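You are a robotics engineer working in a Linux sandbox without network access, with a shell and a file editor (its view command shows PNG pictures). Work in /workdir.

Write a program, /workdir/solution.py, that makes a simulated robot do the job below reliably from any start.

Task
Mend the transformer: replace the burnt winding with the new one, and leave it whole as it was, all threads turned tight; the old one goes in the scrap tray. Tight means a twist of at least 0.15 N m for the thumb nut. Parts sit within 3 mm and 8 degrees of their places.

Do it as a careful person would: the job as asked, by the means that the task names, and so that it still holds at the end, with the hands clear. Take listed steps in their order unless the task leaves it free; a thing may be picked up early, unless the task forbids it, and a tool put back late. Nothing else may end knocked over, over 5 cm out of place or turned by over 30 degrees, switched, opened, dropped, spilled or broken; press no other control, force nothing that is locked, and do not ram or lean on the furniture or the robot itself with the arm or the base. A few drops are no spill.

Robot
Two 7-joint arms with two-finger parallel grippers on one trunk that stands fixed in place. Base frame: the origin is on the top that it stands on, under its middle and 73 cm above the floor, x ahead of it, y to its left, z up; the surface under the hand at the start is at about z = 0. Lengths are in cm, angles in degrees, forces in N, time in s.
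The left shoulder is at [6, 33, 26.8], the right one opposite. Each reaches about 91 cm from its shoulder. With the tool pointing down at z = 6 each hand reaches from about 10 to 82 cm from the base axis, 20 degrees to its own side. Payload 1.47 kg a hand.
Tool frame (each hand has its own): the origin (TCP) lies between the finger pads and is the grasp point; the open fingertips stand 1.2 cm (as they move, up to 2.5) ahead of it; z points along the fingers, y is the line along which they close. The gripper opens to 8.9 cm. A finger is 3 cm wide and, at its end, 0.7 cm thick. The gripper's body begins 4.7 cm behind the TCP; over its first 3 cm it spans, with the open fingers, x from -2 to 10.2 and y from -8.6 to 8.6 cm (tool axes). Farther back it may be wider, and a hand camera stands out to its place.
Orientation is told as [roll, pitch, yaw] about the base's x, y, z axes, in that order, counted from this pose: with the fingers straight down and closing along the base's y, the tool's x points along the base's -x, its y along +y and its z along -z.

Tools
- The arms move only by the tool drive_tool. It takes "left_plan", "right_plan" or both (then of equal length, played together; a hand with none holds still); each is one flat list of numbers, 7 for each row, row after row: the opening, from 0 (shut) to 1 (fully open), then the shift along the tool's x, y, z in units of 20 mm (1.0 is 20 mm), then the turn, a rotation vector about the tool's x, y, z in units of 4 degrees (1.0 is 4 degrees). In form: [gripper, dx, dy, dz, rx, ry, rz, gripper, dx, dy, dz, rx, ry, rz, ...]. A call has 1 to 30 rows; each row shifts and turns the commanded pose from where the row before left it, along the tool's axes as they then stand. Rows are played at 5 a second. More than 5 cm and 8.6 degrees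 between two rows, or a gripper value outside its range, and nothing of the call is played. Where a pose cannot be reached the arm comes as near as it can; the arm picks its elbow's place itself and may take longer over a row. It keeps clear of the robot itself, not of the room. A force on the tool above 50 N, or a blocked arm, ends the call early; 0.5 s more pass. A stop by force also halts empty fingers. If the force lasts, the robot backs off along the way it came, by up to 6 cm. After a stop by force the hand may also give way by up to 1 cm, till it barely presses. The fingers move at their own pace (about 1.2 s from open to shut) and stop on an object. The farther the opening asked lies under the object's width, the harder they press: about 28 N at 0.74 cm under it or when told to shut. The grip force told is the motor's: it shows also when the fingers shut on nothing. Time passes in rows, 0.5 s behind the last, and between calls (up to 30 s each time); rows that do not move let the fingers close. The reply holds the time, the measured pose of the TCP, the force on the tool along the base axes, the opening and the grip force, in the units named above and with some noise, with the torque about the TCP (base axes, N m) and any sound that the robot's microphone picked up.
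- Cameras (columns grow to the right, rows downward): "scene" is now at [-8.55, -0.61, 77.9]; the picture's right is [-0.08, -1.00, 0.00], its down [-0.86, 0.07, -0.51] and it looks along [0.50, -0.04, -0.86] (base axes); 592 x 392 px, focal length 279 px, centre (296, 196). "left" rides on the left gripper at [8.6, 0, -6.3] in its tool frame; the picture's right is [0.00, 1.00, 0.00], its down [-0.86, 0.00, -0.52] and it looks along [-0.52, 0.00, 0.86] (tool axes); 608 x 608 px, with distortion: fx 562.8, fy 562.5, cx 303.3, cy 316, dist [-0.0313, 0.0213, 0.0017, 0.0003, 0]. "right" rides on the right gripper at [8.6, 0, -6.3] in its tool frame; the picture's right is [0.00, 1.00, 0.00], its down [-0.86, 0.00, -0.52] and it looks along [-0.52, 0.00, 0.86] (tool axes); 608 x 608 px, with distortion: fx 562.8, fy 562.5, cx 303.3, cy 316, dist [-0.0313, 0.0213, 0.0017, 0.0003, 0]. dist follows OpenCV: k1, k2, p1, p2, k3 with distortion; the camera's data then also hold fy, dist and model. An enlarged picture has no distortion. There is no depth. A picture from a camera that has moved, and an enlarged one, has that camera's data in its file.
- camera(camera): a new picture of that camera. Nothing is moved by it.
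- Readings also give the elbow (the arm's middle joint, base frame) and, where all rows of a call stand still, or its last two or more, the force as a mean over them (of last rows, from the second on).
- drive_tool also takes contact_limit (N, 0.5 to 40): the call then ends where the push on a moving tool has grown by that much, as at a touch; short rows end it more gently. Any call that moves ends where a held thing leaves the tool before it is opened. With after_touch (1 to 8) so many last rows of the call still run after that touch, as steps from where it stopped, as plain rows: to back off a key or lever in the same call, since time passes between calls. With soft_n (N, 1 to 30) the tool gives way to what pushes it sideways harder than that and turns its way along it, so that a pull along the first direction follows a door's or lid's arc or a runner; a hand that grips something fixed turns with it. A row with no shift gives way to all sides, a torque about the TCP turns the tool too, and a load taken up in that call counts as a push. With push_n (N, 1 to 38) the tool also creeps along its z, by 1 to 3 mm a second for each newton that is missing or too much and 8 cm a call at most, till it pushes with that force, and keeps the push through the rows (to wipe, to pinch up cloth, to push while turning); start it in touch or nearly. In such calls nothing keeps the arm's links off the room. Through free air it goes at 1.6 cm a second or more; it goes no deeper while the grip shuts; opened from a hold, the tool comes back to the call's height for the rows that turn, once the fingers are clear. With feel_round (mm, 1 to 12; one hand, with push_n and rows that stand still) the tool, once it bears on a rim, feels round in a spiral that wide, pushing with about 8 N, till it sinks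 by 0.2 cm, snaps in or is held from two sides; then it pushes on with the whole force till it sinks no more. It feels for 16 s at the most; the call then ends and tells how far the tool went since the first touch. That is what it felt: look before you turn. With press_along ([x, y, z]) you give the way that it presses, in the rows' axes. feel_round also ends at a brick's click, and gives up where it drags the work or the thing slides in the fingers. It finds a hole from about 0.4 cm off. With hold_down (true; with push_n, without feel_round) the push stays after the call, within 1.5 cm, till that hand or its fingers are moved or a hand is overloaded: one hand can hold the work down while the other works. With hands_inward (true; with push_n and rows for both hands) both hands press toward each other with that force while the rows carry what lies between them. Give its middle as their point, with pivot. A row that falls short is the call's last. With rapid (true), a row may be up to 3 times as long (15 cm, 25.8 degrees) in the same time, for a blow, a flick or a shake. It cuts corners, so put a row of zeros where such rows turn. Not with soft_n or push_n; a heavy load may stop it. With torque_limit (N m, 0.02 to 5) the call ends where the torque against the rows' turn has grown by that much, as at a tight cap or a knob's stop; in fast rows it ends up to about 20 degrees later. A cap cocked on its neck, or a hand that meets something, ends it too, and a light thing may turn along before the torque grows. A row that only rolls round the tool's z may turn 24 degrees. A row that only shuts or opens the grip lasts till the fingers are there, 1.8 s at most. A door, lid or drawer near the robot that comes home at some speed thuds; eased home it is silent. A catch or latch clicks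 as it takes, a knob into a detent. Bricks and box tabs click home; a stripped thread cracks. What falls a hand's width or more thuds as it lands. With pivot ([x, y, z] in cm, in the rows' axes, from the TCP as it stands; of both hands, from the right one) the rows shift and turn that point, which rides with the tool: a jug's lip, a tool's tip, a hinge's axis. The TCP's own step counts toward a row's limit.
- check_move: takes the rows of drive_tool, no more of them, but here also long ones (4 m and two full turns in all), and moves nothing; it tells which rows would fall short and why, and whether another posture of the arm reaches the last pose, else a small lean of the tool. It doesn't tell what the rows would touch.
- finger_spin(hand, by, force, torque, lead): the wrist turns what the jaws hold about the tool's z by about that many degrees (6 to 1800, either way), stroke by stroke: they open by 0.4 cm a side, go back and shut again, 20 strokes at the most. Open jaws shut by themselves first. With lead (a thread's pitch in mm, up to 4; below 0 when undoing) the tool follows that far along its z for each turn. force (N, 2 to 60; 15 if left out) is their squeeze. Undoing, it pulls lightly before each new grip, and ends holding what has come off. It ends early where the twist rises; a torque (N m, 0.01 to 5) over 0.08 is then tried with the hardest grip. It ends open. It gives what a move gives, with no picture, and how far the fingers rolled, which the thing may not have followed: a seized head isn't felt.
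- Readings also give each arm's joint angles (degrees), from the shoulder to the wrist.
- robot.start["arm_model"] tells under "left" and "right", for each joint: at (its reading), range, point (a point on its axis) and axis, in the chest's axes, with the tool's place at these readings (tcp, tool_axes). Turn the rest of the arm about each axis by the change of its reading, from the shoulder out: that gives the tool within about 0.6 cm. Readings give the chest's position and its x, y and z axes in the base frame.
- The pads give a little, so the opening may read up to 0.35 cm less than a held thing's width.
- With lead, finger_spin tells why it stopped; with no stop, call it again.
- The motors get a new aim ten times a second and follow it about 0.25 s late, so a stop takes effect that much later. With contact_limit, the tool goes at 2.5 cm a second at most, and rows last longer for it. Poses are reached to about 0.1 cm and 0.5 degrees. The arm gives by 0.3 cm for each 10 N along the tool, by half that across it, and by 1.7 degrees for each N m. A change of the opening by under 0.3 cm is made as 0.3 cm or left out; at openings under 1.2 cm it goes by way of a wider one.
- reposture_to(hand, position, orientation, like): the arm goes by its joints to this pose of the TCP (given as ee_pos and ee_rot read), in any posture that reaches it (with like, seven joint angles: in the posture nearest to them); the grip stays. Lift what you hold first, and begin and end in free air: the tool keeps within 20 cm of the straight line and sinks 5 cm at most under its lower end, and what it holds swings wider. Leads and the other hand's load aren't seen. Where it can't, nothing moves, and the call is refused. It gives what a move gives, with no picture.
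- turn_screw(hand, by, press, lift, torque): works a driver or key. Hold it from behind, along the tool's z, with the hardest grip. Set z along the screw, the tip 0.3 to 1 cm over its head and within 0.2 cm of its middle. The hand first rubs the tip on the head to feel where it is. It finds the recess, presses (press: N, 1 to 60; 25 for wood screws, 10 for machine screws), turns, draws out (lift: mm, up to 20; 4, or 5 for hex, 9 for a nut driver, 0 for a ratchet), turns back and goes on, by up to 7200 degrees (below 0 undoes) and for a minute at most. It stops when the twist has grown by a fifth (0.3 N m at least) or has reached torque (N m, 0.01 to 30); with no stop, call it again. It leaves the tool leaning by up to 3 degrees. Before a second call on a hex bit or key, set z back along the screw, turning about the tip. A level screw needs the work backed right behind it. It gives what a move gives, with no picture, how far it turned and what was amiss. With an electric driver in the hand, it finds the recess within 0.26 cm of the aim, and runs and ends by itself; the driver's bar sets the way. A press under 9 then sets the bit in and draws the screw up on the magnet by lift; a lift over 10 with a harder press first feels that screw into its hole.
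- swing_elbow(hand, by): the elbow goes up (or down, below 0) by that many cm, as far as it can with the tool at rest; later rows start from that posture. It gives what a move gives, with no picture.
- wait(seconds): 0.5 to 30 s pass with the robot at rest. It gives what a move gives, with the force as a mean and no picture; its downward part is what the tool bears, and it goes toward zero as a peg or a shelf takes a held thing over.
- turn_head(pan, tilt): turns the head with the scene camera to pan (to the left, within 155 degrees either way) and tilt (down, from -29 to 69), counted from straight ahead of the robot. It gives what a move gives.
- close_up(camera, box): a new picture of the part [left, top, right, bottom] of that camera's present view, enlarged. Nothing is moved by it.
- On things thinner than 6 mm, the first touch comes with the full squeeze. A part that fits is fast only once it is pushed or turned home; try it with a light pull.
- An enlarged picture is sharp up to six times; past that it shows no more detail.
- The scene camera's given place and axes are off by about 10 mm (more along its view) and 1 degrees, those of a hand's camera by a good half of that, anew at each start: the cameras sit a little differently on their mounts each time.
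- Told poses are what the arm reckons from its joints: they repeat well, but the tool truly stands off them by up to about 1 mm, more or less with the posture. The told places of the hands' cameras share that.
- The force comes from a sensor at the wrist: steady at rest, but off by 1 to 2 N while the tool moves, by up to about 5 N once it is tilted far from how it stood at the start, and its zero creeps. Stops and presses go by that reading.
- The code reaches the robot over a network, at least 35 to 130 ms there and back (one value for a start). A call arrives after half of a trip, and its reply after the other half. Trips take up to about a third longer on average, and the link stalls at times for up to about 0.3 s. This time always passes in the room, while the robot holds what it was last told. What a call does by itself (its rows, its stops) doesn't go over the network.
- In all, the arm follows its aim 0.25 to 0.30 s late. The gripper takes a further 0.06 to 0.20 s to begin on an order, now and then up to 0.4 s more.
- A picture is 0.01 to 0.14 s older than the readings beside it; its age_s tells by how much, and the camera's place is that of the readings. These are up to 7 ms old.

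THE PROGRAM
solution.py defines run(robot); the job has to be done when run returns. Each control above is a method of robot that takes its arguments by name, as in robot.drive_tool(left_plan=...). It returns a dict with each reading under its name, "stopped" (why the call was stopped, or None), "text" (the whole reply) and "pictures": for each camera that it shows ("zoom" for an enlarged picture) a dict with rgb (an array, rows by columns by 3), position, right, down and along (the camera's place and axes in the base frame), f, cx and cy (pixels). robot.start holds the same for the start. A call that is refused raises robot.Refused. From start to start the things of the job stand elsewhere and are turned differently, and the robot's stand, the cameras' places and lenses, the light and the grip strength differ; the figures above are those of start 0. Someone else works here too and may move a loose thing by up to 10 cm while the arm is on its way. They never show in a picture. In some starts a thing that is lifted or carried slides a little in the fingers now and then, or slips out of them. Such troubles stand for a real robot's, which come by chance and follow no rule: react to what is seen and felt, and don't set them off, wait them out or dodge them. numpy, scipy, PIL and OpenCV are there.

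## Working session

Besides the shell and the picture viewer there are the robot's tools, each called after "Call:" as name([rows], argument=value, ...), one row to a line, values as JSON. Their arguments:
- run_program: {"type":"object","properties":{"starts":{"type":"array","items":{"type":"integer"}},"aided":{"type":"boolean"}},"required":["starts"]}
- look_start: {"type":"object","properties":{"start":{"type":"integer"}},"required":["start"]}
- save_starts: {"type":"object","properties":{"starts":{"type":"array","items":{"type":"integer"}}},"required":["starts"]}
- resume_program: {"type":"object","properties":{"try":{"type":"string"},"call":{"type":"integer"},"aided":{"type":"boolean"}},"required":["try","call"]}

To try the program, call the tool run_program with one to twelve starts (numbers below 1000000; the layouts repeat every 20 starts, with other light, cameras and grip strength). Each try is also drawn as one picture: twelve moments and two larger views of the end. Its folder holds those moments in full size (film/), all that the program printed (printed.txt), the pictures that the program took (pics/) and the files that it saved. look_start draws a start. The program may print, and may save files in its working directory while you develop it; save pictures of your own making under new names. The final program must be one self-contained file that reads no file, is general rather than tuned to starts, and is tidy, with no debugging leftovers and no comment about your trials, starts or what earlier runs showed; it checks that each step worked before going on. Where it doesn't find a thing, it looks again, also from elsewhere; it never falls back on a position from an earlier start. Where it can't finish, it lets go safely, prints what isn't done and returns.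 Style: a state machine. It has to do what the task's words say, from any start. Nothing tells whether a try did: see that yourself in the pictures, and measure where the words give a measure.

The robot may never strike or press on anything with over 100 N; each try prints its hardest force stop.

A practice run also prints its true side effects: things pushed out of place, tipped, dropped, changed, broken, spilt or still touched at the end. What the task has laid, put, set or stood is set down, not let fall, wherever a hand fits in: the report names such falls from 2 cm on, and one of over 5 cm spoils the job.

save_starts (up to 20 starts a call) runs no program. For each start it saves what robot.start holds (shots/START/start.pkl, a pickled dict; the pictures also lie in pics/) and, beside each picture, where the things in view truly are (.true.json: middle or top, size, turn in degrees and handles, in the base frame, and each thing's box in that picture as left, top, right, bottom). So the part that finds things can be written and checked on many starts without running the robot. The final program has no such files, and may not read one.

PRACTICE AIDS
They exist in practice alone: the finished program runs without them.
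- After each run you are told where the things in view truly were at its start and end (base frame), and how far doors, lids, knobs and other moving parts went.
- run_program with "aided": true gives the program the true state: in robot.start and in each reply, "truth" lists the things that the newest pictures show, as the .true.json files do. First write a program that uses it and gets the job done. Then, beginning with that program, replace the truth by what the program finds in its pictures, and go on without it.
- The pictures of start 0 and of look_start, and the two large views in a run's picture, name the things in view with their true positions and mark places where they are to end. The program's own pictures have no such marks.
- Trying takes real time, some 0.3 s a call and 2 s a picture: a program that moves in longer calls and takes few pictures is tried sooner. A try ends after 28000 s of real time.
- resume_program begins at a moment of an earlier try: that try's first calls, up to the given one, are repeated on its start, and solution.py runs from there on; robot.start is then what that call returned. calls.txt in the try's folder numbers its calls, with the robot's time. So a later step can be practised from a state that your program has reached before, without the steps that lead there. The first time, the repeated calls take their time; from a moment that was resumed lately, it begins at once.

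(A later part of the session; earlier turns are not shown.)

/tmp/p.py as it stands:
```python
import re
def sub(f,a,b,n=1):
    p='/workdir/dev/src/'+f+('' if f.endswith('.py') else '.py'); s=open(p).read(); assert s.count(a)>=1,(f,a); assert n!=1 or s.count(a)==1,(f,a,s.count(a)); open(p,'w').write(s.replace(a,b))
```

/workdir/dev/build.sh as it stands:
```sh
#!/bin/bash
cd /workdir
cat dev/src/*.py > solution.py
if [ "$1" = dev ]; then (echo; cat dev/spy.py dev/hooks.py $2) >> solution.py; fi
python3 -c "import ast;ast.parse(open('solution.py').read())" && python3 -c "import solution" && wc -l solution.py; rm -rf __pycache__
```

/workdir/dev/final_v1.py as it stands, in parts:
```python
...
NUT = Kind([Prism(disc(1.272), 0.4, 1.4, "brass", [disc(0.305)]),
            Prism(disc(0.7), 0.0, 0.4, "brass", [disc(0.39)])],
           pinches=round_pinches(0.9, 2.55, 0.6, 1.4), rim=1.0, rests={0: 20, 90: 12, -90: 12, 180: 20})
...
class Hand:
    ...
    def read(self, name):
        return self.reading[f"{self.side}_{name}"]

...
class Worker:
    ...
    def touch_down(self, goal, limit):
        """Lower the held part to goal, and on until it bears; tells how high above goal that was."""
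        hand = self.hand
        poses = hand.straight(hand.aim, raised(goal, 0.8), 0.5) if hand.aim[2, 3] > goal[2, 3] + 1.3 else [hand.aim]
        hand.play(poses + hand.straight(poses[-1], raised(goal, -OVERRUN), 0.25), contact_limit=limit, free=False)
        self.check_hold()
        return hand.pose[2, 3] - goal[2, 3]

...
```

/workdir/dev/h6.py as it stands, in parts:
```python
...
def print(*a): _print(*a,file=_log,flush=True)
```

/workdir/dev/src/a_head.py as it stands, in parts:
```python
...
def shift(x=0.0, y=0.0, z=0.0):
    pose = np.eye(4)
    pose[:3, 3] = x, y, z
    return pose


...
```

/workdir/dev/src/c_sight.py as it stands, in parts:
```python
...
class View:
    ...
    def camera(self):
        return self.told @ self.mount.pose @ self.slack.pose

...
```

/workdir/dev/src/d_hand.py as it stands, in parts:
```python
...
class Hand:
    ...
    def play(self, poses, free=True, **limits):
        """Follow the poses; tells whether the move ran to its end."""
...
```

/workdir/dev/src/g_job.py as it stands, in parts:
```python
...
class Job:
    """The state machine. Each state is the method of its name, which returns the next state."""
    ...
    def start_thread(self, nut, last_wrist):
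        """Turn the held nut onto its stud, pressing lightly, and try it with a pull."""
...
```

```bash
cd /workdir; sed -n 1863,2071p solution.py
```

```text
    def pick(self):
        worker, hand, part = self.worker, self.hand, self.thing
        seated = part.place == "frame"
        if seated:
            part.pose = self.scene.seat(part)
        elif not part.stands:
            self.go_home()
        worker.approach(part, plain_grasps(part) if seated else all_grasps(part),
                        lambda grasp: work_left(part, grasp, self.urge(part)))
        worker.shut_on(part)
        worker.take(part, held_pose(part, worker.grasp.pose))
        if seated:
            self.ease_out(part, raised(hand.aim, part.kind.rim + 0.5))
        elif not part.stands:
            backward = (slant(hand.aim) > 35) != self.retries % 2
            self.ease_out(part, worker.drawn_off(hand.aim, 3.0) if backward else raised(hand.aim, 4.0))
        worker.withdraw()
        return State.CHOOSE

    def tray_places(self):
        return [(2 * math.hypot(x, y), self.scene.tray.pose @ shift(x, y, TRAY.shape[0].high))
                for x in (-1.5, 0, 1.5) for y in (-3, 0, 3)]

    def bench_places(self, part, wanted_room, best_radius):
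        """(cost, pose) on the free bench near the frame, best ahead of the robot and within easy reach."""
        scene, cells = self.scene, self.scene.cells[::2, ::2].reshape(-1, 3)
        taken = cKDTree(scene.obstacles(part)[:, :2])
        radii = np.linalg.norm(cells[:, :2] - self.hand.shoulder[:2], axis=1)
        awkward = np.max([best_radius - radii, radii - FARTHEST_REACH, 2 * wanted_room - cells[:, 0]], 0, initial=0)
        tried = sum(np.linalg.norm(cells - stop, axis=1) < 10 for stop in part.stops)
        costs = np.linalg.norm(cells - scene.frame.pose[:3, 3], axis=1) + 3 * awkward + 30 * tried
        places = []
        for yaw in (0, 90) if part.kind.period else (0,):
            pose = turn(z=heading(scene.frame.pose) + yaw)
            outline = along_outline(part.shape[0].outline, 2.0)[0] @ pose[:2, :2].T
            room = taken.query(cells[:, None, :2] + outline)[0].min(1)
            totals = costs + 8 * np.maximum(wanted_room - room, 0) + yaw / 30
            places += [(totals[k], shift(*cells[k]) @ pose) for k in np.flatnonzero(room > 2)]
        return sorted(places, key=lambda place: place[0])

    def set_down_options(self, part):
        """A part that will need turning up goes where the hand can then take it from the side."""
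        kind, width, scrap = part.kind, self.worker.grasp.width, part is self.scene.burnt
        near = self.tray_places() if scrap else self.bench_places(part, 5.0, 26)[:80]
        roomy = near if scrap else self.bench_places(part, 10.0, 44)[:600:5]
        for cost, tool, roll in placements(kind, self.worker.in_hand, width, self.urge(part)):
            plain = not kind.off_upright(roll) and slant(tool) < 25
            follow = righting_grasps(kind, roll) if kind.off_upright(roll) and not scrap and self.retries < 2 else []
            spins = [turn(z=spin) for spin in range(0, 360, plain * kind.period or 15)]
            for (distance, place), spin in product(near if plain else roomy, spins):
                option = Option(cost + distance, place @ spin @ tool, width)
                if not follow:
                    yield option
                for grasp in follow:
                    then = replace(grasp, pose=place @ spin @ grasp.pose)
                    if abs(self.hand.wrist_at(then.pose)) < 50:
                        yield replace(option, cost=option.cost + grasp.cost, then=then)

    def set_down(self):
        scene, worker, part = self.scene, self.worker, self.worker.held
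        scrap, hover = part is scene.burnt, LOOSE_TOP + worker.sag
        goal = worker.best_of(self.set_down_options(part), part, lambda pose: raised(pose, hover)).pose
        planned = worker.in_hand
        worker.travel(raised(goal, hover))
        view = worker.look()
        seen = worker.check_grip(view)
        if not alike(planned, worker.in_hand, 1.0, 10):
            return State.CHOOSE
        goal = goal @ planned @ inv(worker.in_hand)
        if scrap:
            before = scene.tray.pose
            worker.sight(scene.tray, view)
            goal = shift(*(scene.tray.pose - before)[:2, 3]) @ goal
        worker.nudge(raised(goal, hover))
        if worker.touch_down(goal, 3) > 0.8 and seen and self.retries < 3:
            under = scene.cells_under(Body(part.shape, goal @ worker.in_hand).corners(), 1.0)
            scene.heights[under] = 0.0 if scrap else LOOSE_TOP
            raise Setback(f"the {part.name} does not reach the bench")
        worker.release("tray" if scrap else "loose")
        if not scrap:
            part.pose = settled(part.kind, raised(part.pose, -part.body.lowest()))
        part.stops.append(part.middle)
        self.scrapped |= scrap
        if not scrap and not (seen and part.stands):
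            part.place = "lost"
        worker.withdraw()
        if self.hand.flipped:
            self.go_home()
        return State.CHOOSE

    def line_up(self, part, goal):
        """Bring the held part just over its seat by eye; gives the tool's pose for the part at home."""
        scene, worker = self.scene, self.worker
        spin = turn(z=heading(inv(scene.seat(part)) @ goal @ worker.in_hand))
        hover, low = self.hand.aim[2, 3] - goal[2, 3], part.kind.rim + 0.7
        for _ in range(6):
            view = worker.look()
            worker.sight(scene.frame, view)
            worker.trusts_grip = worker.check_grip(view)
            if not worker.holds_squarely():
                raise Setback(f"the {part.name} does not sit well in the fingers")
            before, goal = goal, scene.seat(part) @ spin @ inv(worker.in_hand)
            worker.nudge(raised(goal, hover))
            if gap(before, goal) < 0.3:
                if hover < low + 0.8:
                    break
                worker.creep(raised(goal, hover := low))
        return goal

    def insert(self):
        scene, worker, hand, part = self.scene, self.worker, self.hand, self.worker.held
        seat = scene.seat(part)
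        hover = worker.safe_height(seat[:3, 3]) - seat[2, 3]
        options = [Option(0.0, seat @ turn(z=spin) @ inv(worker.in_hand), part.kind.width)
                   for spin in range(0, 360, part.kind.period or 15)]
        first, last = self.wrist_span(part) if part.kind is NUT else (0, 0)
        for option in options if part.kind is NUT else ():
            option.cost = abs(hand.wrist_at(option.pose) - first - 5)
        goal = worker.best_of(options, part, lambda pose: raised(pose, hover)).pose
        worker.travel(raised(goal, hover))
        goal = self.line_up(part, goal)
        worker.trusts_grip = self.retries % 2 == 0
        if worker.touch_down(goal, 5) > (0.12 if part.kind is NUT else 0.25):
            hand.play([hand.aim] * 2, push_n=8, feel_round=4)
            worker.check_hold()
        if not -0.45 < hand.pose[2, 3] - goal[2, 3] <= 0.25:
            raise Setback(f"the {part.name} does not come to rest on its seat")
        if part.kind is NUT:
            self.start_thread(part, last)
        worker.release("frame")
        worker.withdraw()
        if part.kind is not NUT and not worker.sight(part, worker.look()):
            part.place = "lost"
        return State.CHOOSE

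    # ending

    def inspect(self):
        """Look the finished work over: the scrap in the tray, and the nuts down on the bar."""
        scene, worker = self.scene, self.worker
        for view in islice(worker.look_round(scene.tray.pose[:3, 3]), 1):
            worker.sight(scene.tray, view)
            worker.sight(scene.burnt, view)
        if not scene.in_tray(scene.burnt):
            scene.burnt.place = "lost"
            raise Setback("the burnt winding is not in the tray")
        views = list(worker.look_round(scene.frame.pose[:3, 3]))
        scene.frame.pose, merit = scene.examine(scene.frame, scene.frame.pose, views)
        if merit < SEEN:
            scene.frame.place = "lost"
            raise Setback("the transformer is not where it was")
        for nut in scene.parts[-2:]:
            nut.pose, merit = fit(NUT.shape, scene.seat(nut), views, scene.bodies(nut), (0.1, 0.1, 1, 1, 1, 1))
            height = nut.pose[2, 3] - scene.seat(nut)[2, 3]
            if merit > SEEN and height > 0.35:
                self.thing, nut.tight, nut.thread = nut, False, min(height, THREAD)
                return State.UNSCREW
        self.inspected = True
        return State.FINISH

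    def recover(self):
        """Let go of what is stuck, get clear, and where there was no way, look for one."""
        scene, worker, hand, thing = self.scene, self.worker, self.hand, self.thing
        if not worker.held and hand.opening == 0:
            hand.grip(min(FULL_OPENING, max(hand.width, 2.0) + FINGER_PLAY))
        try:
            if worker.held and scene.over_frame(hand.aim[:3, 3], 0.0):
                hand.rise(0.25, rest=1, free=False)
                self.ease_out(worker.held, raised(hand.aim, 2.5))
            worker.withdraw()
        except NoWay as trouble:
            self.trouble = trouble
        if thing is scene.burnt and thing.place == "loose" and scene.in_tray(thing):
            thing.place, self.scrapped = "tray", True
        elif isinstance(self.trouble, NoWay) and self.stowed:
            self.go_home()
            if thing in scene.parts and thing.place == "loose":
                scene.lose(thing)
            elif scene.calibrated:
                list(worker.look_round(scene.frame.pose[:3, 3]))
        return State.CHOOSE

    def give_up(self):
        """Put down what is held: in a good place if there is one, else gently where it is."""
        worker, hand = self.worker, self.hand
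        try:
            if worker.held:
                self.set_down()
        finally:
            if worker.held:
                hand.rise(-hand.aim[2, 3], stride=0.5, contact_limit=3)
                worker.release("lost")
        return State.FINISH

    def finish(self):
        scene = self.scene
        if not self.inspected:
            undone = ["the burnt winding is not in the tray"] * (scene.burnt.place != "tray")
            undone += [f"the {part.name} is not on the frame" for part in scene.parts[1:] if part.place != "frame"]
            undone += [f"the {nut.name} is not known to be tight" for nut in scene.parts[-2:] if not nut.tight]
            print("Not done:", "; ".join(undone) or "the work could not be looked over")
            self.hand.grip(min(FULL_OPENING, self.hand.width + FINGER_PLAY))
            self.worker.withdraw()
            self.hand.draw_in()
        return State.DONE


def run(robot):
    Job(robot).run()
```

```bash
cd /workdir; dev/build.sh dev
```

```text
2148 solution.py
```

Call:
run_program(starts=[200,180,160,187], aided=true)

```text
start 200: the program ran to its end; ended at 1074 s after 632 calls; force stops 0; side effects: none; picture: runs/048_start200/film.png
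truly, at the start (base frame, cm): copper coil middle [15.8, 5.2, 5.1], turned -90.0 degrees; new winding middle [15.6, -15.8, 1.7], turned -136.0 degrees; red insulating collar middle [15.8, 0.8, 6.3], turned -90.0 degrees; upper ferrite core middle [15.8, 3.0, 6.8], turned -90.0 degrees; clamp bar middle [15.8, 3.0, 9.1], turned -90.0 degrees; thumb nut middle [15.8, 9.0, 10.3], turned -90.0 degrees; thumb nut middle [15.8, -3.0, 10.3], turned -90.0 degrees; burnt winding middle [15.8, 0.8, 5.1], turned -90.0 degrees; scrap top [26.6, -27.9, 0.4], turned -103.0 degrees; leaflet middle [38.6, 9.5, 13.3], turned -77.0 degrees; scrap tray middle [26.6, -27.9, 1.3], turned -103.0 degrees; transformer frame middle [15.8, 3.0, 5.3], turned -90.0 degrees; valve stand middle [18.3, -55.0, 1.2], turned -90.0 degrees
truly, at the end (base frame, cm): copper coil middle [15.7, 5.1, 5.1], turned -90.0 degrees; new winding middle [15.7, 0.7, 5.1], turned -131.0 degrees; red insulating collar middle [15.7, 0.7, 6.3], turned 122.0 degrees; upper ferrite core middle [15.7, 2.8, 6.8], turned -92.0 degrees; clamp bar middle [15.6, 2.9, 9.1], turned -90.0 degrees; thumb nut middle [15.8, 8.9, 10.3], turned -78.0 degrees; thumb nut middle [15.7, -3.1, 10.3], turned 113.0 degrees; burnt winding middle [26.6, -27.9, 2.1], turned -73.0 degrees; scrap top [26.6, -27.9, 0.4], turned -103.0 degrees; transformer frame middle [15.7, 2.9, 5.3], turned -90.0 degrees; leaflet middle [38.6, 9.5, 13.3], turned -77.0 degrees
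pick: the collar is not where it was

start 180: the program ran to its end; ended at 1035 s after 613 calls; force stops 0; side effects: none; picture: runs/048_start180/film.png
truly, at the start (base frame, cm): copper coil middle [15.8, 5.2, 5.1], turned -90.0 degrees; new winding middle [15.6, -15.8, 1.7], turned -136.0 degrees; red insulating collar middle [15.8, 0.8, 6.3], turned -90.0 degrees; upper ferrite core middle [15.8, 3.0, 6.8], turned -90.0 degrees; clamp bar middle [15.8, 3.0, 9.1], turned -90.0 degrees; thumb nut middle [15.8, 9.0, 10.3], turned -90.0 degrees; thumb nut middle [15.8, -3.0, 10.3], turned -90.0 degrees; burnt winding middle [15.8, 0.8, 5.1], turned -90.0 degrees; leaflet middle [38.6, 9.5, 13.3], turned -77.0 degrees; transformer frame middle [15.8, 3.0, 5.3], turned -90.0 degrees; green valve middle [21.6, -52.0, 5.4], turned -45.0 degrees; black valve middle [24.8, -58.0, 6.3], turned -105.0 degrees; red valve middle [18.3, -58.0, 4.6], turned -80.0 degrees; valve stand middle [18.3, -55.0, 1.2], turned -90.0 degrees
truly, at the end (base frame, cm): copper coil middle [15.8, 5.0, 5.1], turned -93.0 degrees; new winding middle [15.6, 0.6, 5.1], turned -141.0 degrees; red insulating collar middle [15.6, 0.7, 6.3], turned -92.0 degrees; upper ferrite core middle [15.7, 2.9, 6.8], turned -92.0 degrees; clamp bar middle [15.7, 2.8, 9.1], turned -92.0 degrees; thumb nut middle [16.0, 8.7, 10.3], turned -162.0 degrees; thumb nut middle [15.5, -3.3, 10.3], turned -79.0 degrees; burnt winding middle [27.1, -26.4, 2.1], turned -72.0 degrees; scrap top [26.6, -27.9, 0.4], turned -103.0 degrees; transformer frame middle [15.7, 2.7, 5.3], turned -92.0 degrees; leaflet middle [38.6, 9.5, 13.3], turned -77.0 degrees

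start 160: the program ran to its end; ended at 1023 s after 617 calls; force stops 0; side effects: none; picture: runs/048_start160/film.png
truly, at the start (base frame, cm): copper coil middle [15.8, 5.2, 5.1], turned -90.0 degrees; new winding middle [15.6, -15.8, 1.7], turned -136.0 degrees; red insulating collar middle [15.8, 0.8, 6.3], turned -90.0 degrees; upper ferrite core middle [15.8, 3.0, 6.8], turned -90.0 degrees; clamp bar middle [15.8, 3.0, 9.1], turned -90.0 degrees; thumb nut middle [15.8, 9.0, 10.3], turned -90.0 degrees; thumb nut middle [15.8, -3.0, 10.3], turned -90.0 degrees; burnt winding middle [15.8, 0.8, 5.1], turned -90.0 degrees; scrap top [26.6, -27.9, 0.4], turned -103.0 degrees; leaflet middle [38.6, 9.5, 13.3], turned -77.0 degrees; scrap tray middle [26.6, -27.9, 1.3], turned -103.0 degrees; transformer frame middle [15.8, 3.0, 5.3], turned -90.0 degrees
truly, at the end (base frame, cm): copper coil middle [15.7, 5.2, 5.1], turned -90.0 degrees; new winding middle [15.7, 0.8, 5.1], turned -138.0 degrees; red insulating collar middle [15.7, 0.8, 6.3], turned -94.0 degrees; upper ferrite core middle [15.7, 3.0, 6.8], turned -90.0 degrees; clamp bar middle [15.7, 3.0, 9.1], turned -90.0 degrees; thumb nut middle [15.8, 9.0, 10.3], turned -8.0 degrees; thumb nut middle [15.8, -3.0, 10.3], turned 131.0 degrees; burnt winding middle [27.0, -26.4, 2.1], turned -73.0 degrees; scrap top [26.6, -27.9, 0.4], turned -103.0 degrees; transformer frame middle [15.8, 3.0, 5.3], turned -90.0 degrees; leaflet middle [38.6, 9.5, 13.3], turned -77.0 degrees
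pick: the second thumb nut is not where it was

start 187: the program ran to its end; ended at 1046 s after 689 calls; force stops 0; side effects: none; picture: runs/048_start187/film.png
truly, at the start (base frame, cm): copper coil middle [15.8, -4.8, 5.1], turned -90.0 degrees; new winding middle [-0.7, -15.0, 1.7], turned 103.0 degrees; red insulating collar middle [15.8, -9.2, 6.3], turned -90.0 degrees; clamp bar middle [15.8, -7.0, 9.1], turned -90.0 degrees; thumb nut middle [15.8, -1.0, 10.3], turned -90.0 degrees; thumb nut middle [15.8, -13.0, 10.3], turned -90.0 degrees; burnt winding middle [15.8, -9.2, 5.1], turned -90.0 degrees; leaflet middle [40.0, 5.5, 13.3], turned -80.0 degrees; transformer frame middle [15.8, -7.0, 5.3], turned -90.0 degrees
truly, at the end (base frame, cm): copper coil middle [15.7, -4.8, 5.1], turned -90.0 degrees; new winding middle [15.8, -9.2, 5.1], turned 23.0 degrees; red insulating collar middle [15.7, -9.2, 6.3], turned -65.0 degrees; upper ferrite core middle [15.7, -7.0, 6.8], turned -91.0 degrees; clamp bar middle [15.7, -6.9, 9.1], turned -90.0 degrees; thumb nut middle [15.7, -1.0, 10.3], turned -146.0 degrees; thumb nut middle [15.7, -13.0, 10.3], turned -83.0 degrees; burnt winding middle [27.1, -38.6, 2.1], turned -164.0 degrees; scrap top [24.0, -38.7, 0.4], turned -90.0 degrees; transformer frame middle [15.7, -7.0, 5.3], turned -90.0 degrees; leaflet middle [40.0, 5.5, 13.3], turned -80.0 degrees
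unscrew: no room to turn the second thumb nut
pick: the fingers did not get the collar
pick: the collar is not where it was
```

```bash
cd /workdir; cp dev/final_v1.py solution.py; awk '$2>590 && $2<760' runs/047_start200/calls.txt | awk '{printf "%s:%s:%s  ", $1,$2,substr($4,1,3)}'; echo; ls runs/047_start200/pics | grep png | tr '\n' ' '; cat dev/mont.py
```

```text
353:590.2:dri  354:590.4:cam  355:591.7:dri  356:594.5:dri  357:596.0:dri  358:597.7:dri  359:598.0:che  360:598.2:che  361:598.4:che  362:598.7:che  363:598.9:che  364:599.1:che  365:599.4:che  366:599.6:che  367:599.9:che  368:600.2:che  369:600.5:che  370:600.8:che  371:601.0:che  372:601.4:che  373:601.7:che  374:602.0:che  375:602.4:che  376:602.7:che  377:603.0:che  378:603.3:che  379:606.1:dri  380:606.2:cam  381:607.8:dri  382:609.9:dri  383:611.2:dri  384:617.9:dri  385:619.5:dri  386:620.8:dri  387:622.1:dri  388:623.4:dri  389:624.7:dri  390:625.8:dri  391:627.8:dri  392:628.9:dri  393:629.2:che  394:629.4:che  395:629.7:che  396:630.0:che  397:630.2:che  398:630.4:che  399:630.6:che  400:630.9:che  401:631.2:che  402:631.4:che  403:631.6:che  404:631.8:che  405:632.0:che  406:632.2:che  407:632.5:che  408:632.6:che  409:632.8:che  410:633.1:che  411:633.3:che  412:633.5:che  413:640.3:dri  414:644.2:dri  415:644.3:cam  416:645.9:dri  417:648.1:dri  418:649.4:dri  419:656.1:dri  420:657.3:dri  421:658.6:dri  422:659.9:dri  423:661.2:dri  424:662.3:dri  425:664.4:dri  426:665.5:dri  427:666.0:che  428:671.4:dri  429:671.5:cam  430:672.8:dri  431:677.1:dri  432:678.4:dri  433:679.9:dri  434:680.1:che  435:682.0:dri  436:682.1:cam  437:683.5:dri  438:686.1:dri  439:687.4:dri  440:689.1:dri  441:689.5:che  442:689.7:che  443:690.0:che  444:690.3:che  445:690.6:che  446:690.9:che  447:691.1:che  448:691.4:che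  449:691.6:che  450:691.9:che  451:692.1:che  452:692.4:che  453:692.6:che  454:692.8:che  455:693.1:che  456:693.3:che  457:693.6:che  458:693.9:che  459:694.1:che  460:694.4:che  461:700.8:dri  462:701.0:cam  463:702.6:dri  464:704.8:dri  465:706.1:dri  466:707.4:dri  467:713.2:dri  468:714.5:dri  469:716.2:dri  470:717.3:dri  471:717.5:che  472:717.7:che  473:718.0:che  474:718.2:che  475:718.4:che  476:718.6:che  477:718.8:che  478:719.0:che  479:719.2:che  480:719.5:che  481:719.7:che  482:719.9:che  483:720.1:che  484:720.3:che  485:720.5:che  486:720.7:che  487:720.9:che  488:721.2:che  489:721.4:che  490:721.6:che  491:728.4:dri  492:732.3:dri  493:732.4:cam  494:734.0:dri  495:735.5:dri  496:737.0:dri  497:740.5:dri  498:741.8:dri  499:744.8:dri  500:745.9:dri  501:747.4:dri  502:750.9:dri  503:752.1:dri  504:755.3:dri  505:756.4:dri  506:757.6:dri  
000_left.png 000_right.png 000_scene.png 012_right.png 016_right.png 020_right.png 023_right.png 027_right.png 031_right.png 035_right.png 038_right.png 042_right.png 046_right.png 050_right.png 054_right.png 057_right.png 062_right.png 065_right.png 069_right.png 073_right.png 097_right.png 161_right.png 190_right.png 251_right.png 259_right.png 268_right.png 275_right.png 284_right.png 291_right.png 300_right.png 308_right.png 316_right.png 324_right.png 331_right.png 334_right.png 341_right.png 344_right.png 351_right.png 355_right.png 360_right.png 363_right.png 370_right.png 373_right.png 379_right.png 382_right.png 389_right.png 395_right.png 398_right.png 424_right.png 460_right.png 475_right.png 482_right.png 509_right.png 541_right.png 600_right.png 604_right.png 608_right.png 611_right.png 615_right.png 642_right.png 674_right.png 737_right.png 740_right.png 743_right.png 746_right.png 749_right.png import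 sys,glob
from PIL import Image
def mont(fs,out,cols=2,size=None):
    ims=[Image.open(f).convert('RGB') for f in fs]
    if size: ims=[i.resize((size,int(i.height*size/i.width)),Image.LANCZOS) for i in ims]
    w=max(i.width for i in ims);h=max(i.height for i in ims)
    W=Image.new('RGB',(w*cols,h*((len(ims)+cols-1)//cols)))
    for j,i in enumerate(ims): W.paste(i,((j%cols)*w,(j//cols)*h))
    W.save(out)
if __name__=='__main__':
    cols=int(sys.argv[1]); size=int(sys.argv[2])
    mont(sys.argv[3:],'/tmp/z.png',cols,size or None)
```

```bash
cd /workdir; for s in 200 180 160; do echo == $s; grep -v check_move runs/048_start$s/log.txt | sed -n '/== insert first thumb/,/== screw_down/p' | sed -E 's/ J=\[[^]]*\]//; s/ M=\[[^]]*\]//' | cut -c1-210 | tail -22; done
```

```text
== 200
== insert first thumb nut call=372 real=359
   # span (-135, 135)
   # best 0.1s [15.71,-2.97,13.00] [14.99,-0.71,-0.12] w 2.55 play 1.3 cost 7 wrist -123 room 1.63
393 D {right: 30} t=644.6 p=[17.47,-4.53,16.35] r=[-0.1,-0.7,-29.1] F=[0.1,-0.1,-0.1] w=2.55 g=24.0 
394 D {right: 9} t=647.1 p=[15.67,-2.93,14.74] r=[-0.2,-0.7,15.2] F=[0.0,0.0,0.0] w=2.55 g=24.9 
395 camera v051_insert
   # confirm True [0.79] transformer mid=[15.83,3.04,5.34] yaw=-90.2 lean=0.7 TRUE [15.8, 3.0, 5.3] yaw=-90.0 tilt=0 err=[0.03,0.04,0.04]
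   # grip True [0.9, 0.46] in_hand [-0.10,-0.00,2.76] tilt [0.20,-0.28] first thumb nut mid=[15.80,-2.91,12.69] yaw=105.2 lean=0.9 TRUE [15.7, -3.0, 12.7] yaw=157.0 tilt=1 err=[0.10,0.09,-0.01]
396 D {right: 2} t=648.9 p=[15.64,-3.02,14.73] r=[-0.5,-0.3,14.7] F=[-0.1,0.1,-0.1] w=2.55 g=25.1 
397 D {right: 8, contact_limit: 5} t=651.0 p=[15.67,-3.02,13.12] r=[-0.5,-0.7,14.7] F=[1.1,-1.5,-0.8] w=2.55 g=24.5 stopped in row 7 (right hand): the force on the tool changed by as much as was asked; the comm
   # touch first thumb nut above 0.12
398 D {right: 3} t=652.3 p=[15.61,-3.01,13.18] r=[-0.3,-0.7,14.7] F=[1.3,-0.1,1.1] w=2.55 g=24.7 
399 D {right: 3} t=653.6 p=[15.63,-3.05,13.02] r=[-0.3,-0.7,14.7] F=[1.7,-0.4,-0.5] w=2.55 g=24.7 
400 D {right: 3} t=654.9 p=[15.63,-3.05,12.91] r=[-0.4,-0.8,14.6] F=[3.0,-2.0,0.5] w=2.55 g=24.7 
401 D {right: 3} t=656.2 p=[15.63,-3.04,12.9] r=[-0.5,-0.7,14.6] F=[2.9,-3.3,3.3] w=2.55 g=24.2 
402 D {right: 30} t=662.9 p=[15.77,-3.09,12.84] r=[-0.1,-0.8,148.6] F=[-0.5,-3.1,1.4] w=2.55 g=25.1 
403 D {right: 4} t=664.4 p=[15.74,-3.11,12.83] r=[0.0,-0.6,117.4] F=[-0.5,-3.6,1.5] w=2.55 g=24.4 
404 D {right: 3} t=665.6 p=[15.74,-3.11,12.83] r=[0.0,-0.6,117.4] F=[-1.3,-1.7,-4.5] w=2.55 g=24.5 
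405 D {right: 1} t=667.9 p=[15.75,-3.1,12.84] r=[0.0,-0.6,117.4] F=[0.1,0.1,0.2] w=3.85 g=0.0 
406 D {right: 3} t=669.1 p=[15.83,-3.01,14.67] r=[0.0,-0.6,117.4] F=[0.0,0.2,0.0] w=3.85 g=0.2 
== screw_down first thumb nut call=406 real=389
== 180
== insert first thumb nut call=365 real=354
   # span (-135, 135)
   # best 0.1s [15.61,-2.89,12.95] [15.28,0.08,-0.27] w 2.55 play 1.3 cost 7 wrist -123 room 1.63
386 D {right: 11} t=627.2 p=[15.63,-2.89,14.81] r=[-0.2,0.1,15.2] F=[-0.1,0.3,-0.3] w=2.6 g=27.8 
387 camera v047_insert
   # confirm True [0.82] transformer mid=[15.50,3.00,5.41] yaw=-89.7 lean=0.6 TRUE [15.8, 3.0, 5.3] yaw=-90.0 tilt=0 err=[-0.30,0.00,0.11]
   # grip True [0.91, 0.51] in_hand [0.06,0.05,2.71] tilt [0.02,0.14] first thumb nut mid=[15.56,-2.87,12.80] yaw=105.2 lean=0.3 TRUE [15.8, -2.9, 12.8] yaw=-46.0 tilt=1 err=[-0.24,0.03,-0.00]
388 D {right: 2} t=629.0 p=[15.61,-3.01,14.91] r=[-0.2,0.1,15.2] F=[-0.1,0.4,-0.3] w=2.6 g=27.9 
389 D {right: 9, contact_limit: 5} t=631.3 p=[15.6,-2.98,13.13] r=[-0.2,-0.6,15.1] F=[0.9,-0.8,-0.5] w=2.6 g=27.8 stopped in row 8 (right hand): the force on the tool changed by as much as was asked; the comman
   # touch first thumb nut above 0.05
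390 D {right: 3} t=632.5 p=[15.58,-3.0,13.03] r=[-0.1,-0.6,15.2] F=[0.4,-0.9,0.1] w=2.6 g=28.1 
391 D {right: 3} t=633.8 p=[15.58,-3.0,13.03] r=[-0.1,-0.6,15.2] F=[0.4,-1.0,-0.1] w=2.6 g=28.2 
392 D {right: 3} t=635.1 p=[15.57,-3.02,12.94] r=[-0.2,-0.6,15.1] F=[2.4,-2.6,0.7] w=2.6 g=27.6 
393 D {right: 3} t=636.4 p=[15.57,-3.02,12.94] r=[-0.2,-0.5,15.1] F=[-1.1,-4.4,3.9] w=2.6 g=28.1 
394 D {right: 30} t=643.0 p=[15.59,-3.04,12.88] r=[-0.4,0.1,148.0] F=[7.2,-2.0,1.2] w=2.6 g=27.8 
395 D {right: 4} t=644.5 p=[15.58,-3.05,12.87] r=[-0.5,-0.2,116.8] F=[4.2,-3.6,2.8] w=2.6 g=28.1 
396 D {right: 3} t=645.8 p=[15.57,-3.06,12.88] r=[-0.5,-0.2,116.7] F=[5.8,-1.0,-2.5] w=2.6 g=27.6 
397 D {right: 3} t=647.1 p=[15.48,-3.1,12.87] r=[-0.5,-0.3,116.8] F=[3.8,0.8,-6.6] w=2.6 g=28.0 
398 D {right: 1} t=648.8 p=[15.48,-3.1,12.86] r=[-0.5,-0.3,116.6] F=[0.0,0.3,0.1] w=3.88 g=0.0 
399 D {right: 2} t=649.8 p=[15.41,-2.92,14.52] r=[-0.5,-0.3,117.1] F=[0.0,0.2,-0.1] w=3.88 g=0.2 
== screw_down first thumb nut call=399 real=379
== 160
== insert first thumb nut call=356 real=327
   # span (-135, 135)
   # best 0.1s [15.85,-2.98,12.96] [14.89,-0.08,-0.27] w 2.55 play 1.3 cost 7 wrist -123 room 1.63
377 D {right: 30} t=592.0 p=[19.09,-5.76,16.41] r=[-0.2,0.1,-67.1] F=[0.1,-0.8,-0.6] w=2.59 g=28.0 
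378 D {right: 18} t=596.3 p=[15.86,-2.96,14.77] r=[-0.4,-0.1,14.4] F=[-0.1,-0.2,-0.5] w=2.59 g=28.0 
379 camera v046_insert
   # confirm True [0.79] transformer mid=[15.86,3.00,5.33] yaw=-90.1 lean=0.4 TRUE [15.8, 3.0, 5.3] yaw=-90.0 tilt=0 err=[0.06,-0.00,0.03]
   # grip True [0.92, 0.55] in_hand [-0.10,0.05,2.80] tilt [0.35,-0.03] first thumb nut mid=[15.95,-2.90,12.67] yaw=104.4 lean=0.6 TRUE [15.8, -2.9, 12.6] yaw=160.0 tilt=0 err=[0.15,0.00,0.07]
380 D {right: 2} t=598.0 p=[15.68,-3.1,14.88] r=[-0.4,-0.1,14.9] F=[0.1,-0.5,-0.6] w=2.59 g=28.3 
381 D {right: 9, contact_limit: 5} t=600.2 p=[15.75,-3.1,13.04] r=[0.2,0.0,14.9] F=[0.3,0.0,0.5] w=2.59 g=27.6 stopped in row 8 (right hand): the force on the tool changed by as much as was asked; the commanded
   # touch first thumb nut above -0.01
382 D {right: 3} t=601.5 p=[15.75,-3.1,13.04] r=[0.2,0.0,14.9] F=[0.3,-0.1,0.3] w=2.59 g=28.2 
383 D {right: 3} t=602.8 p=[15.75,-3.1,13.04] r=[0.2,0.0,14.9] F=[-0.2,-1.4,2.9] w=2.59 g=28.5 
384 D {right: 30} t=609.5 p=[15.84,-3.11,12.97] r=[-0.1,-0.1,148.3] F=[-3.1,-4.5,2.3] w=2.56 g=28.0 
385 D {right: 4} t=611.0 p=[15.81,-3.12,12.96] r=[0.0,0.1,117.0] F=[-3.0,-4.7,3.0] w=2.56 g=27.8 
386 D {right: 3} t=612.3 p=[15.81,-3.12,12.96] r=[-0.1,0.1,117.0] F=[-2.7,-3.7,-2.1] w=2.56 g=28.0 
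387 D {right: 3} t=613.5 p=[15.81,-3.12,12.96] r=[-0.1,0.1,117.0] F=[-1.6,-1.8,-8.0] w=2.56 g=28.2 
388 D {right: 1} t=615.6 p=[15.82,-3.11,12.97] r=[-0.2,0.0,117.0] F=[0.0,-0.1,-0.2] w=3.87 g=0.0 
389 D {right: 2} t=616.7 p=[15.89,-2.98,14.55] r=[-0.2,0.0,117.0] F=[0.2,-0.2,0.1] w=3.87 g=0.1 
== screw_down first thumb nut call=389 real=354
```

```bash
cd /workdir; cat > solution.py <<'EOF'
def run(robot):
    def show(tag, r):
        print(tag, r["right_ee_pos"], r["right_ee_rot"], r["right_wrist_force"], r["right_grip_width"], r.get("stopped"))
    show("start", robot.start)
    r = robot.camera(camera="right")
    for t in r.get("truth", []):
        if t["name"] in ("thumb nut", "transformer frame", "clamp bar"):
            print({k: t[k] for k in ("name", "centre", "yaw", "tilt")})
    robot.close_up(camera="right", box=[220, 250, 400, 430])
EOF
grep -n "def read" -A4 dev/src/d_hand.py
```

```text
19:    def read(self, name):
20-        return self.reading[f"{self.side}_{name}"]
21-
22-    @property
23-    def pose(self):
```

Call:
resume_program(try="047_start200", call=383, aided=true)

```text
start 200: the program ran to its end; ended at 612 s after 2 calls; force stops 0; side effects: lt nut2 is still touched; picture: runs/049_start200/film.png
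truly, at the start (base frame, cm): copper coil middle [15.8, 5.2, 5.1], turned -90.0 degrees; new winding middle [15.6, -15.8, 1.7], turned -136.0 degrees; red insulating collar middle [15.8, 0.8, 6.3], turned -90.0 degrees; upper ferrite core middle [15.8, 3.0, 6.8], turned -90.0 degrees; clamp bar middle [15.8, 3.0, 9.1], turned -90.0 degrees; thumb nut middle [15.8, 9.0, 10.3], turned -90.0 degrees; thumb nut middle [15.8, -3.0, 10.3], turned -90.0 degrees; burnt winding middle [15.8, 0.8, 5.1], turned -90.0 degrees; scrap top [26.6, -27.9, 0.4], turned -103.0 degrees; leaflet middle [38.6, 9.5, 13.3], turned -77.0 degrees; scrap tray middle [26.6, -27.9, 1.3], turned -103.0 degrees; transformer frame middle [15.8, 3.0, 5.3], turned -90.0 degrees; valve stand middle [18.3, -55.0, 1.2], turned -90.0 degrees
truly, at the end (base frame, cm): copper coil middle [15.8, 5.2, 5.1], turned -90.0 degrees; new winding middle [15.7, 0.8, 5.1], turned -129.0 degrees; red insulating collar middle [15.7, 0.9, 6.3], turned -95.0 degrees; upper ferrite core middle [15.7, 3.0, 6.8], turned -92.0 degrees; clamp bar middle [15.8, 3.1, 9.1], turned -90.0 degrees; thumb nut middle [14.9, 18.8, 0.7], turned -76.0 degrees; thumb nut middle [15.7, -2.9, 11.1], turned -58.0 degrees; burnt winding middle [26.7, -27.9, 2.1], turned -72.0 degrees; scrap top [26.6, -27.9, 0.4], turned -103.0 degrees; transformer frame middle [15.8, 3.0, 5.3], turned -90.0 degrees; leaflet middle [38.6, 9.5, 13.3], turned -77.0 degrees; scrap tray middle [26.6, -27.9, 1.3], turned -103.0 degrees
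start [15.76, -2.91, 13.26] [0.1, -0.8, 14.7] [1.4, -0.4, 2.2] 2.53 None
{'name': 'clamp bar', 'centre': [15.8, 3.1, 9.1], 'yaw': -90.0, 'tilt': 0}
{'name': 'thumb nut', 'centre': [14.9, 18.8, 0.7], 'yaw': -76.0, 'tilt': 0}
{'name': 'thumb nut', 'centre': [15.7, -2.9, 11.2], 'yaw': -58.0, 'tilt': 0}
{'name': 'transformer frame', 'centre': [15.8, 3.0, 5.3], 'yaw': -90.0, 'tilt': 0}
```

```bash
cd /workdir; sed -n 1,178p dev/src/d_hand.py | grep -n "def \|class " ; cat dev/src/*.py > solution.py; cat >> solution.py <<'EOF'

def run(robot):
    job = Job(robot); hand = job.hand
    hand.opening = 0.0
    def show(tag):
        r = hand.reading
        print(tag, r["right_ee_pos"], r["right_wrist_force"], r["right_grip_width"], r.get("stopped"))
        t = robot.camera(camera="right")["truth"]
        print([(x["name"], x["centre"], x["tilt"]) for x in t if x["name"] in ("thumb nut", "transformer frame") and x["centre"][2] > 3])
    show("start")
    hand.play([hand.aim] * 2, push_n=8, feel_round=4)
    show("felt")
    job.worker.tare = -0.3
    job.worker.in_hand = shift(z=2.75)
    nut = job.scene.parts[-2]
    try:
        job.start_thread(nut, 135)
    except Setback as e:
        print(e)
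    show("threaded")
EOF
```

```text
10:class Hand:
13:    def __init__(self, robot, side, reading):
19:    def read(self, name):
23:    def pose(self):
27:    def width(self):
31:    def flipped(self):
35:    def azimuth(self, point):
38:    def wrist(self, point, yaw):
42:    def wrist_at(self, pose):
45:    def radius(self, point):
48:    def within_radii(self, point, least, most):
53:    def rows(self, poses):
61:    def straight(self, start, goal, stride=4.0):
67:    def route(self, start, goal):
82:    def reaches(self, poses):
87:    def play(self, poses, free=True, **limits):
111:    def line(self, goal, stride=4.0, rest=0, **limits):
114:    def rise(self, height, **limits):
117:    def roll(self, angle, stride=24.0, **limits):
121:    def grip(self, opening):
125:    def pause(self, seconds):
128:    def draw_in(self):
135:    def pose_for(self, joints):
144:    def take_posture(self, goal, joints):
152:    def ease_into(self, posture):
161:    def untwist(self, bearing):
170:    def reposture(self, goal, swivel=0.0):
```

Call:
resume_program(try="047_start200", call=383, aided=true)

```text
start 200: the program ran to its end; ended at 631 s after 10 calls; force stops 0; side effects: lt nut2 is still touched; picture: runs/050_start200/film.png
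truly, at the start (base frame, cm): copper coil middle [15.8, 5.2, 5.1], turned -90.0 degrees; new winding middle [15.6, -15.8, 1.7], turned -136.0 degrees; red insulating collar middle [15.8, 0.8, 6.3], turned -90.0 degrees; upper ferrite core middle [15.8, 3.0, 6.8], turned -90.0 degrees; clamp bar middle [15.8, 3.0, 9.1], turned -90.0 degrees; thumb nut middle [15.8, 9.0, 10.3], turned -90.0 degrees; thumb nut middle [15.8, -3.0, 10.3], turned -90.0 degrees; burnt winding middle [15.8, 0.8, 5.1], turned -90.0 degrees; scrap top [26.6, -27.9, 0.4], turned -103.0 degrees; leaflet middle [38.6, 9.5, 13.3], turned -77.0 degrees; scrap tray middle [26.6, -27.9, 1.3], turned -103.0 degrees; transformer frame middle [15.8, 3.0, 5.3], turned -90.0 degrees; valve stand middle [18.3, -55.0, 1.2], turned -90.0 degrees
truly, at the end (base frame, cm): copper coil middle [15.8, 5.2, 5.1], turned -90.0 degrees; new winding middle [15.7, 0.8, 5.1], turned -129.0 degrees; red insulating collar middle [15.7, 0.9, 6.3], turned -95.0 degrees; upper ferrite core middle [15.7, 3.0, 6.8], turned -92.0 degrees; clamp bar middle [15.8, 3.1, 9.1], turned -90.0 degrees; thumb nut middle [14.9, 18.8, 0.7], turned -76.0 degrees; thumb nut middle [15.8, -3.0, 10.8], turned 43.0 degrees; burnt winding middle [26.7, -27.9, 2.1], turned -72.0 degrees; scrap top [26.6, -27.9, 0.4], turned -103.0 degrees; transformer frame middle [15.8, 3.0, 5.3], turned -90.0 degrees; leaflet middle [38.6, 9.5, 13.3], turned -77.0 degrees; scrap tray middle [26.6, -27.9, 1.3], turned -103.0 degrees
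start [15.76, -2.91, 13.26] [1.4, -0.4, 2.2] 2.53 None
[('thumb nut', [15.7, -2.9, 11.2], 0), ('transformer frame', [15.8, 3.0, 5.3], 0)]
felt [15.84, -3.02, 12.98] [-0.6, 0.9, 1.0] 2.53 stopped in row 2 (right hand): it sank and bears again, or is held from two sides; the commanded pose is now the measured one
[('thumb nut', [15.8, -3.0, 10.9], 0), ('transformer frame', [15.8, 3.0, 5.3], 0)]
threaded [15.78, -2.93, 12.91] [-1.7, 5.2, -6.8] 2.53 None
[('thumb nut', [15.8, -3.0, 10.8], 0), ('transformer frame', [15.8, 3.0, 5.3], 0)]
```

Call:
resume_program(try="048_start160", call=381, aided=true)

```text
start 160: the program ran to its end; ended at 618 s after 8 calls; force stops 0; side effects: lt nut2 is still touched; picture: runs/051_start160/film.png
truly, at the start (base frame, cm): copper coil middle [15.8, 5.2, 5.1], turned -90.0 degrees; new winding middle [15.6, -15.8, 1.7], turned -136.0 degrees; red insulating collar middle [15.8, 0.8, 6.3], turned -90.0 degrees; upper ferrite core middle [15.8, 3.0, 6.8], turned -90.0 degrees; clamp bar middle [15.8, 3.0, 9.1], turned -90.0 degrees; thumb nut middle [15.8, 9.0, 10.3], turned -90.0 degrees; thumb nut middle [15.8, -3.0, 10.3], turned -90.0 degrees; burnt winding middle [15.8, 0.8, 5.1], turned -90.0 degrees; scrap top [26.6, -27.9, 0.4], turned -103.0 degrees; leaflet middle [38.6, 9.5, 13.3], turned -77.0 degrees; scrap tray middle [26.6, -27.9, 1.3], turned -103.0 degrees; transformer frame middle [15.8, 3.0, 5.3], turned -90.0 degrees
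truly, at the end (base frame, cm): copper coil middle [15.8, 5.2, 5.1], turned -90.0 degrees; new winding middle [15.7, 0.8, 5.1], turned -138.0 degrees; red insulating collar middle [15.7, 0.8, 6.3], turned -95.0 degrees; upper ferrite core middle [15.7, 3.0, 6.8], turned -90.0 degrees; clamp bar middle [15.7, 3.0, 9.1], turned -90.0 degrees; thumb nut middle [14.9, 19.0, 0.7], turned -75.0 degrees; thumb nut middle [15.8, -3.0, 10.8], turned -107.0 degrees; burnt winding middle [27.0, -26.4, 2.1], turned -73.0 degrees; scrap top [26.6, -27.9, 0.4], turned -103.0 degrees; transformer frame middle [15.8, 3.0, 5.3], turned -90.0 degrees; leaflet middle [38.6, 9.5, 13.3], turned -77.0 degrees; scrap tray middle [26.6, -27.9, 1.3], turned -103.0 degrees
start [15.76, -3.11, 13.05] [0.3, 0.0, 0.5] 2.59 stopped in row 8 (right hand): the force on the tool changed by as much as was asked; the commanded pose now lies on the row's line, as far along as the tool got
[('thumb nut', [15.8, -3.0, 10.9], 0), ('transformer frame', [15.8, 3.0, 5.3], 0)]
felt [15.73, -3.12, 13.0] [-0.7, -0.6, 0.0] 2.53 stopped in row 2 (right hand): it sank and bears again, or is held from two sides; the commanded pose is now the measured one
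[('thumb nut', [15.8, -3.0, 10.9], 0), ('transformer frame', [15.8, 3.0, 5.3], 0)]
threaded [15.8, -3.15, 12.91] [2.3, 2.3, -4.3] 2.53 None
[('thumb nut', [15.8, -3.0, 10.8], 0), ('transformer frame', [15.8, 3.0, 5.3], 0)]
```

```bash
cd /workdir; python3 - <<'EOF'
exec(open('/tmp/p.py').read())
sub('g_job.py','''        if worker.touch_down(goal, 5) > (0.12 if part.kind is NUT else 0.25):
''','''        above = worker.touch_down(goal, 5)
        if above > 0.25 or (part.kind is NUT and (above > 0.12 or self.retries)):
''')
EOF
dev/build.sh; diff solution.py dev/final_v1.py; cp solution.py dev/final_v2.py; md5sum solution.py
```

```text
2072 solution.py
1985,1986c1985
<         above = worker.touch_down(goal, 5)
<         if above > 0.25 or (part.kind is NUT and (above > 0.12 or self.retries)):
---
>         if worker.touch_down(goal, 5) > (0.12 if part.kind is NUT else 0.25):
4c8307842d1a3e6b8b1a76b166a8822e  solution.py
```

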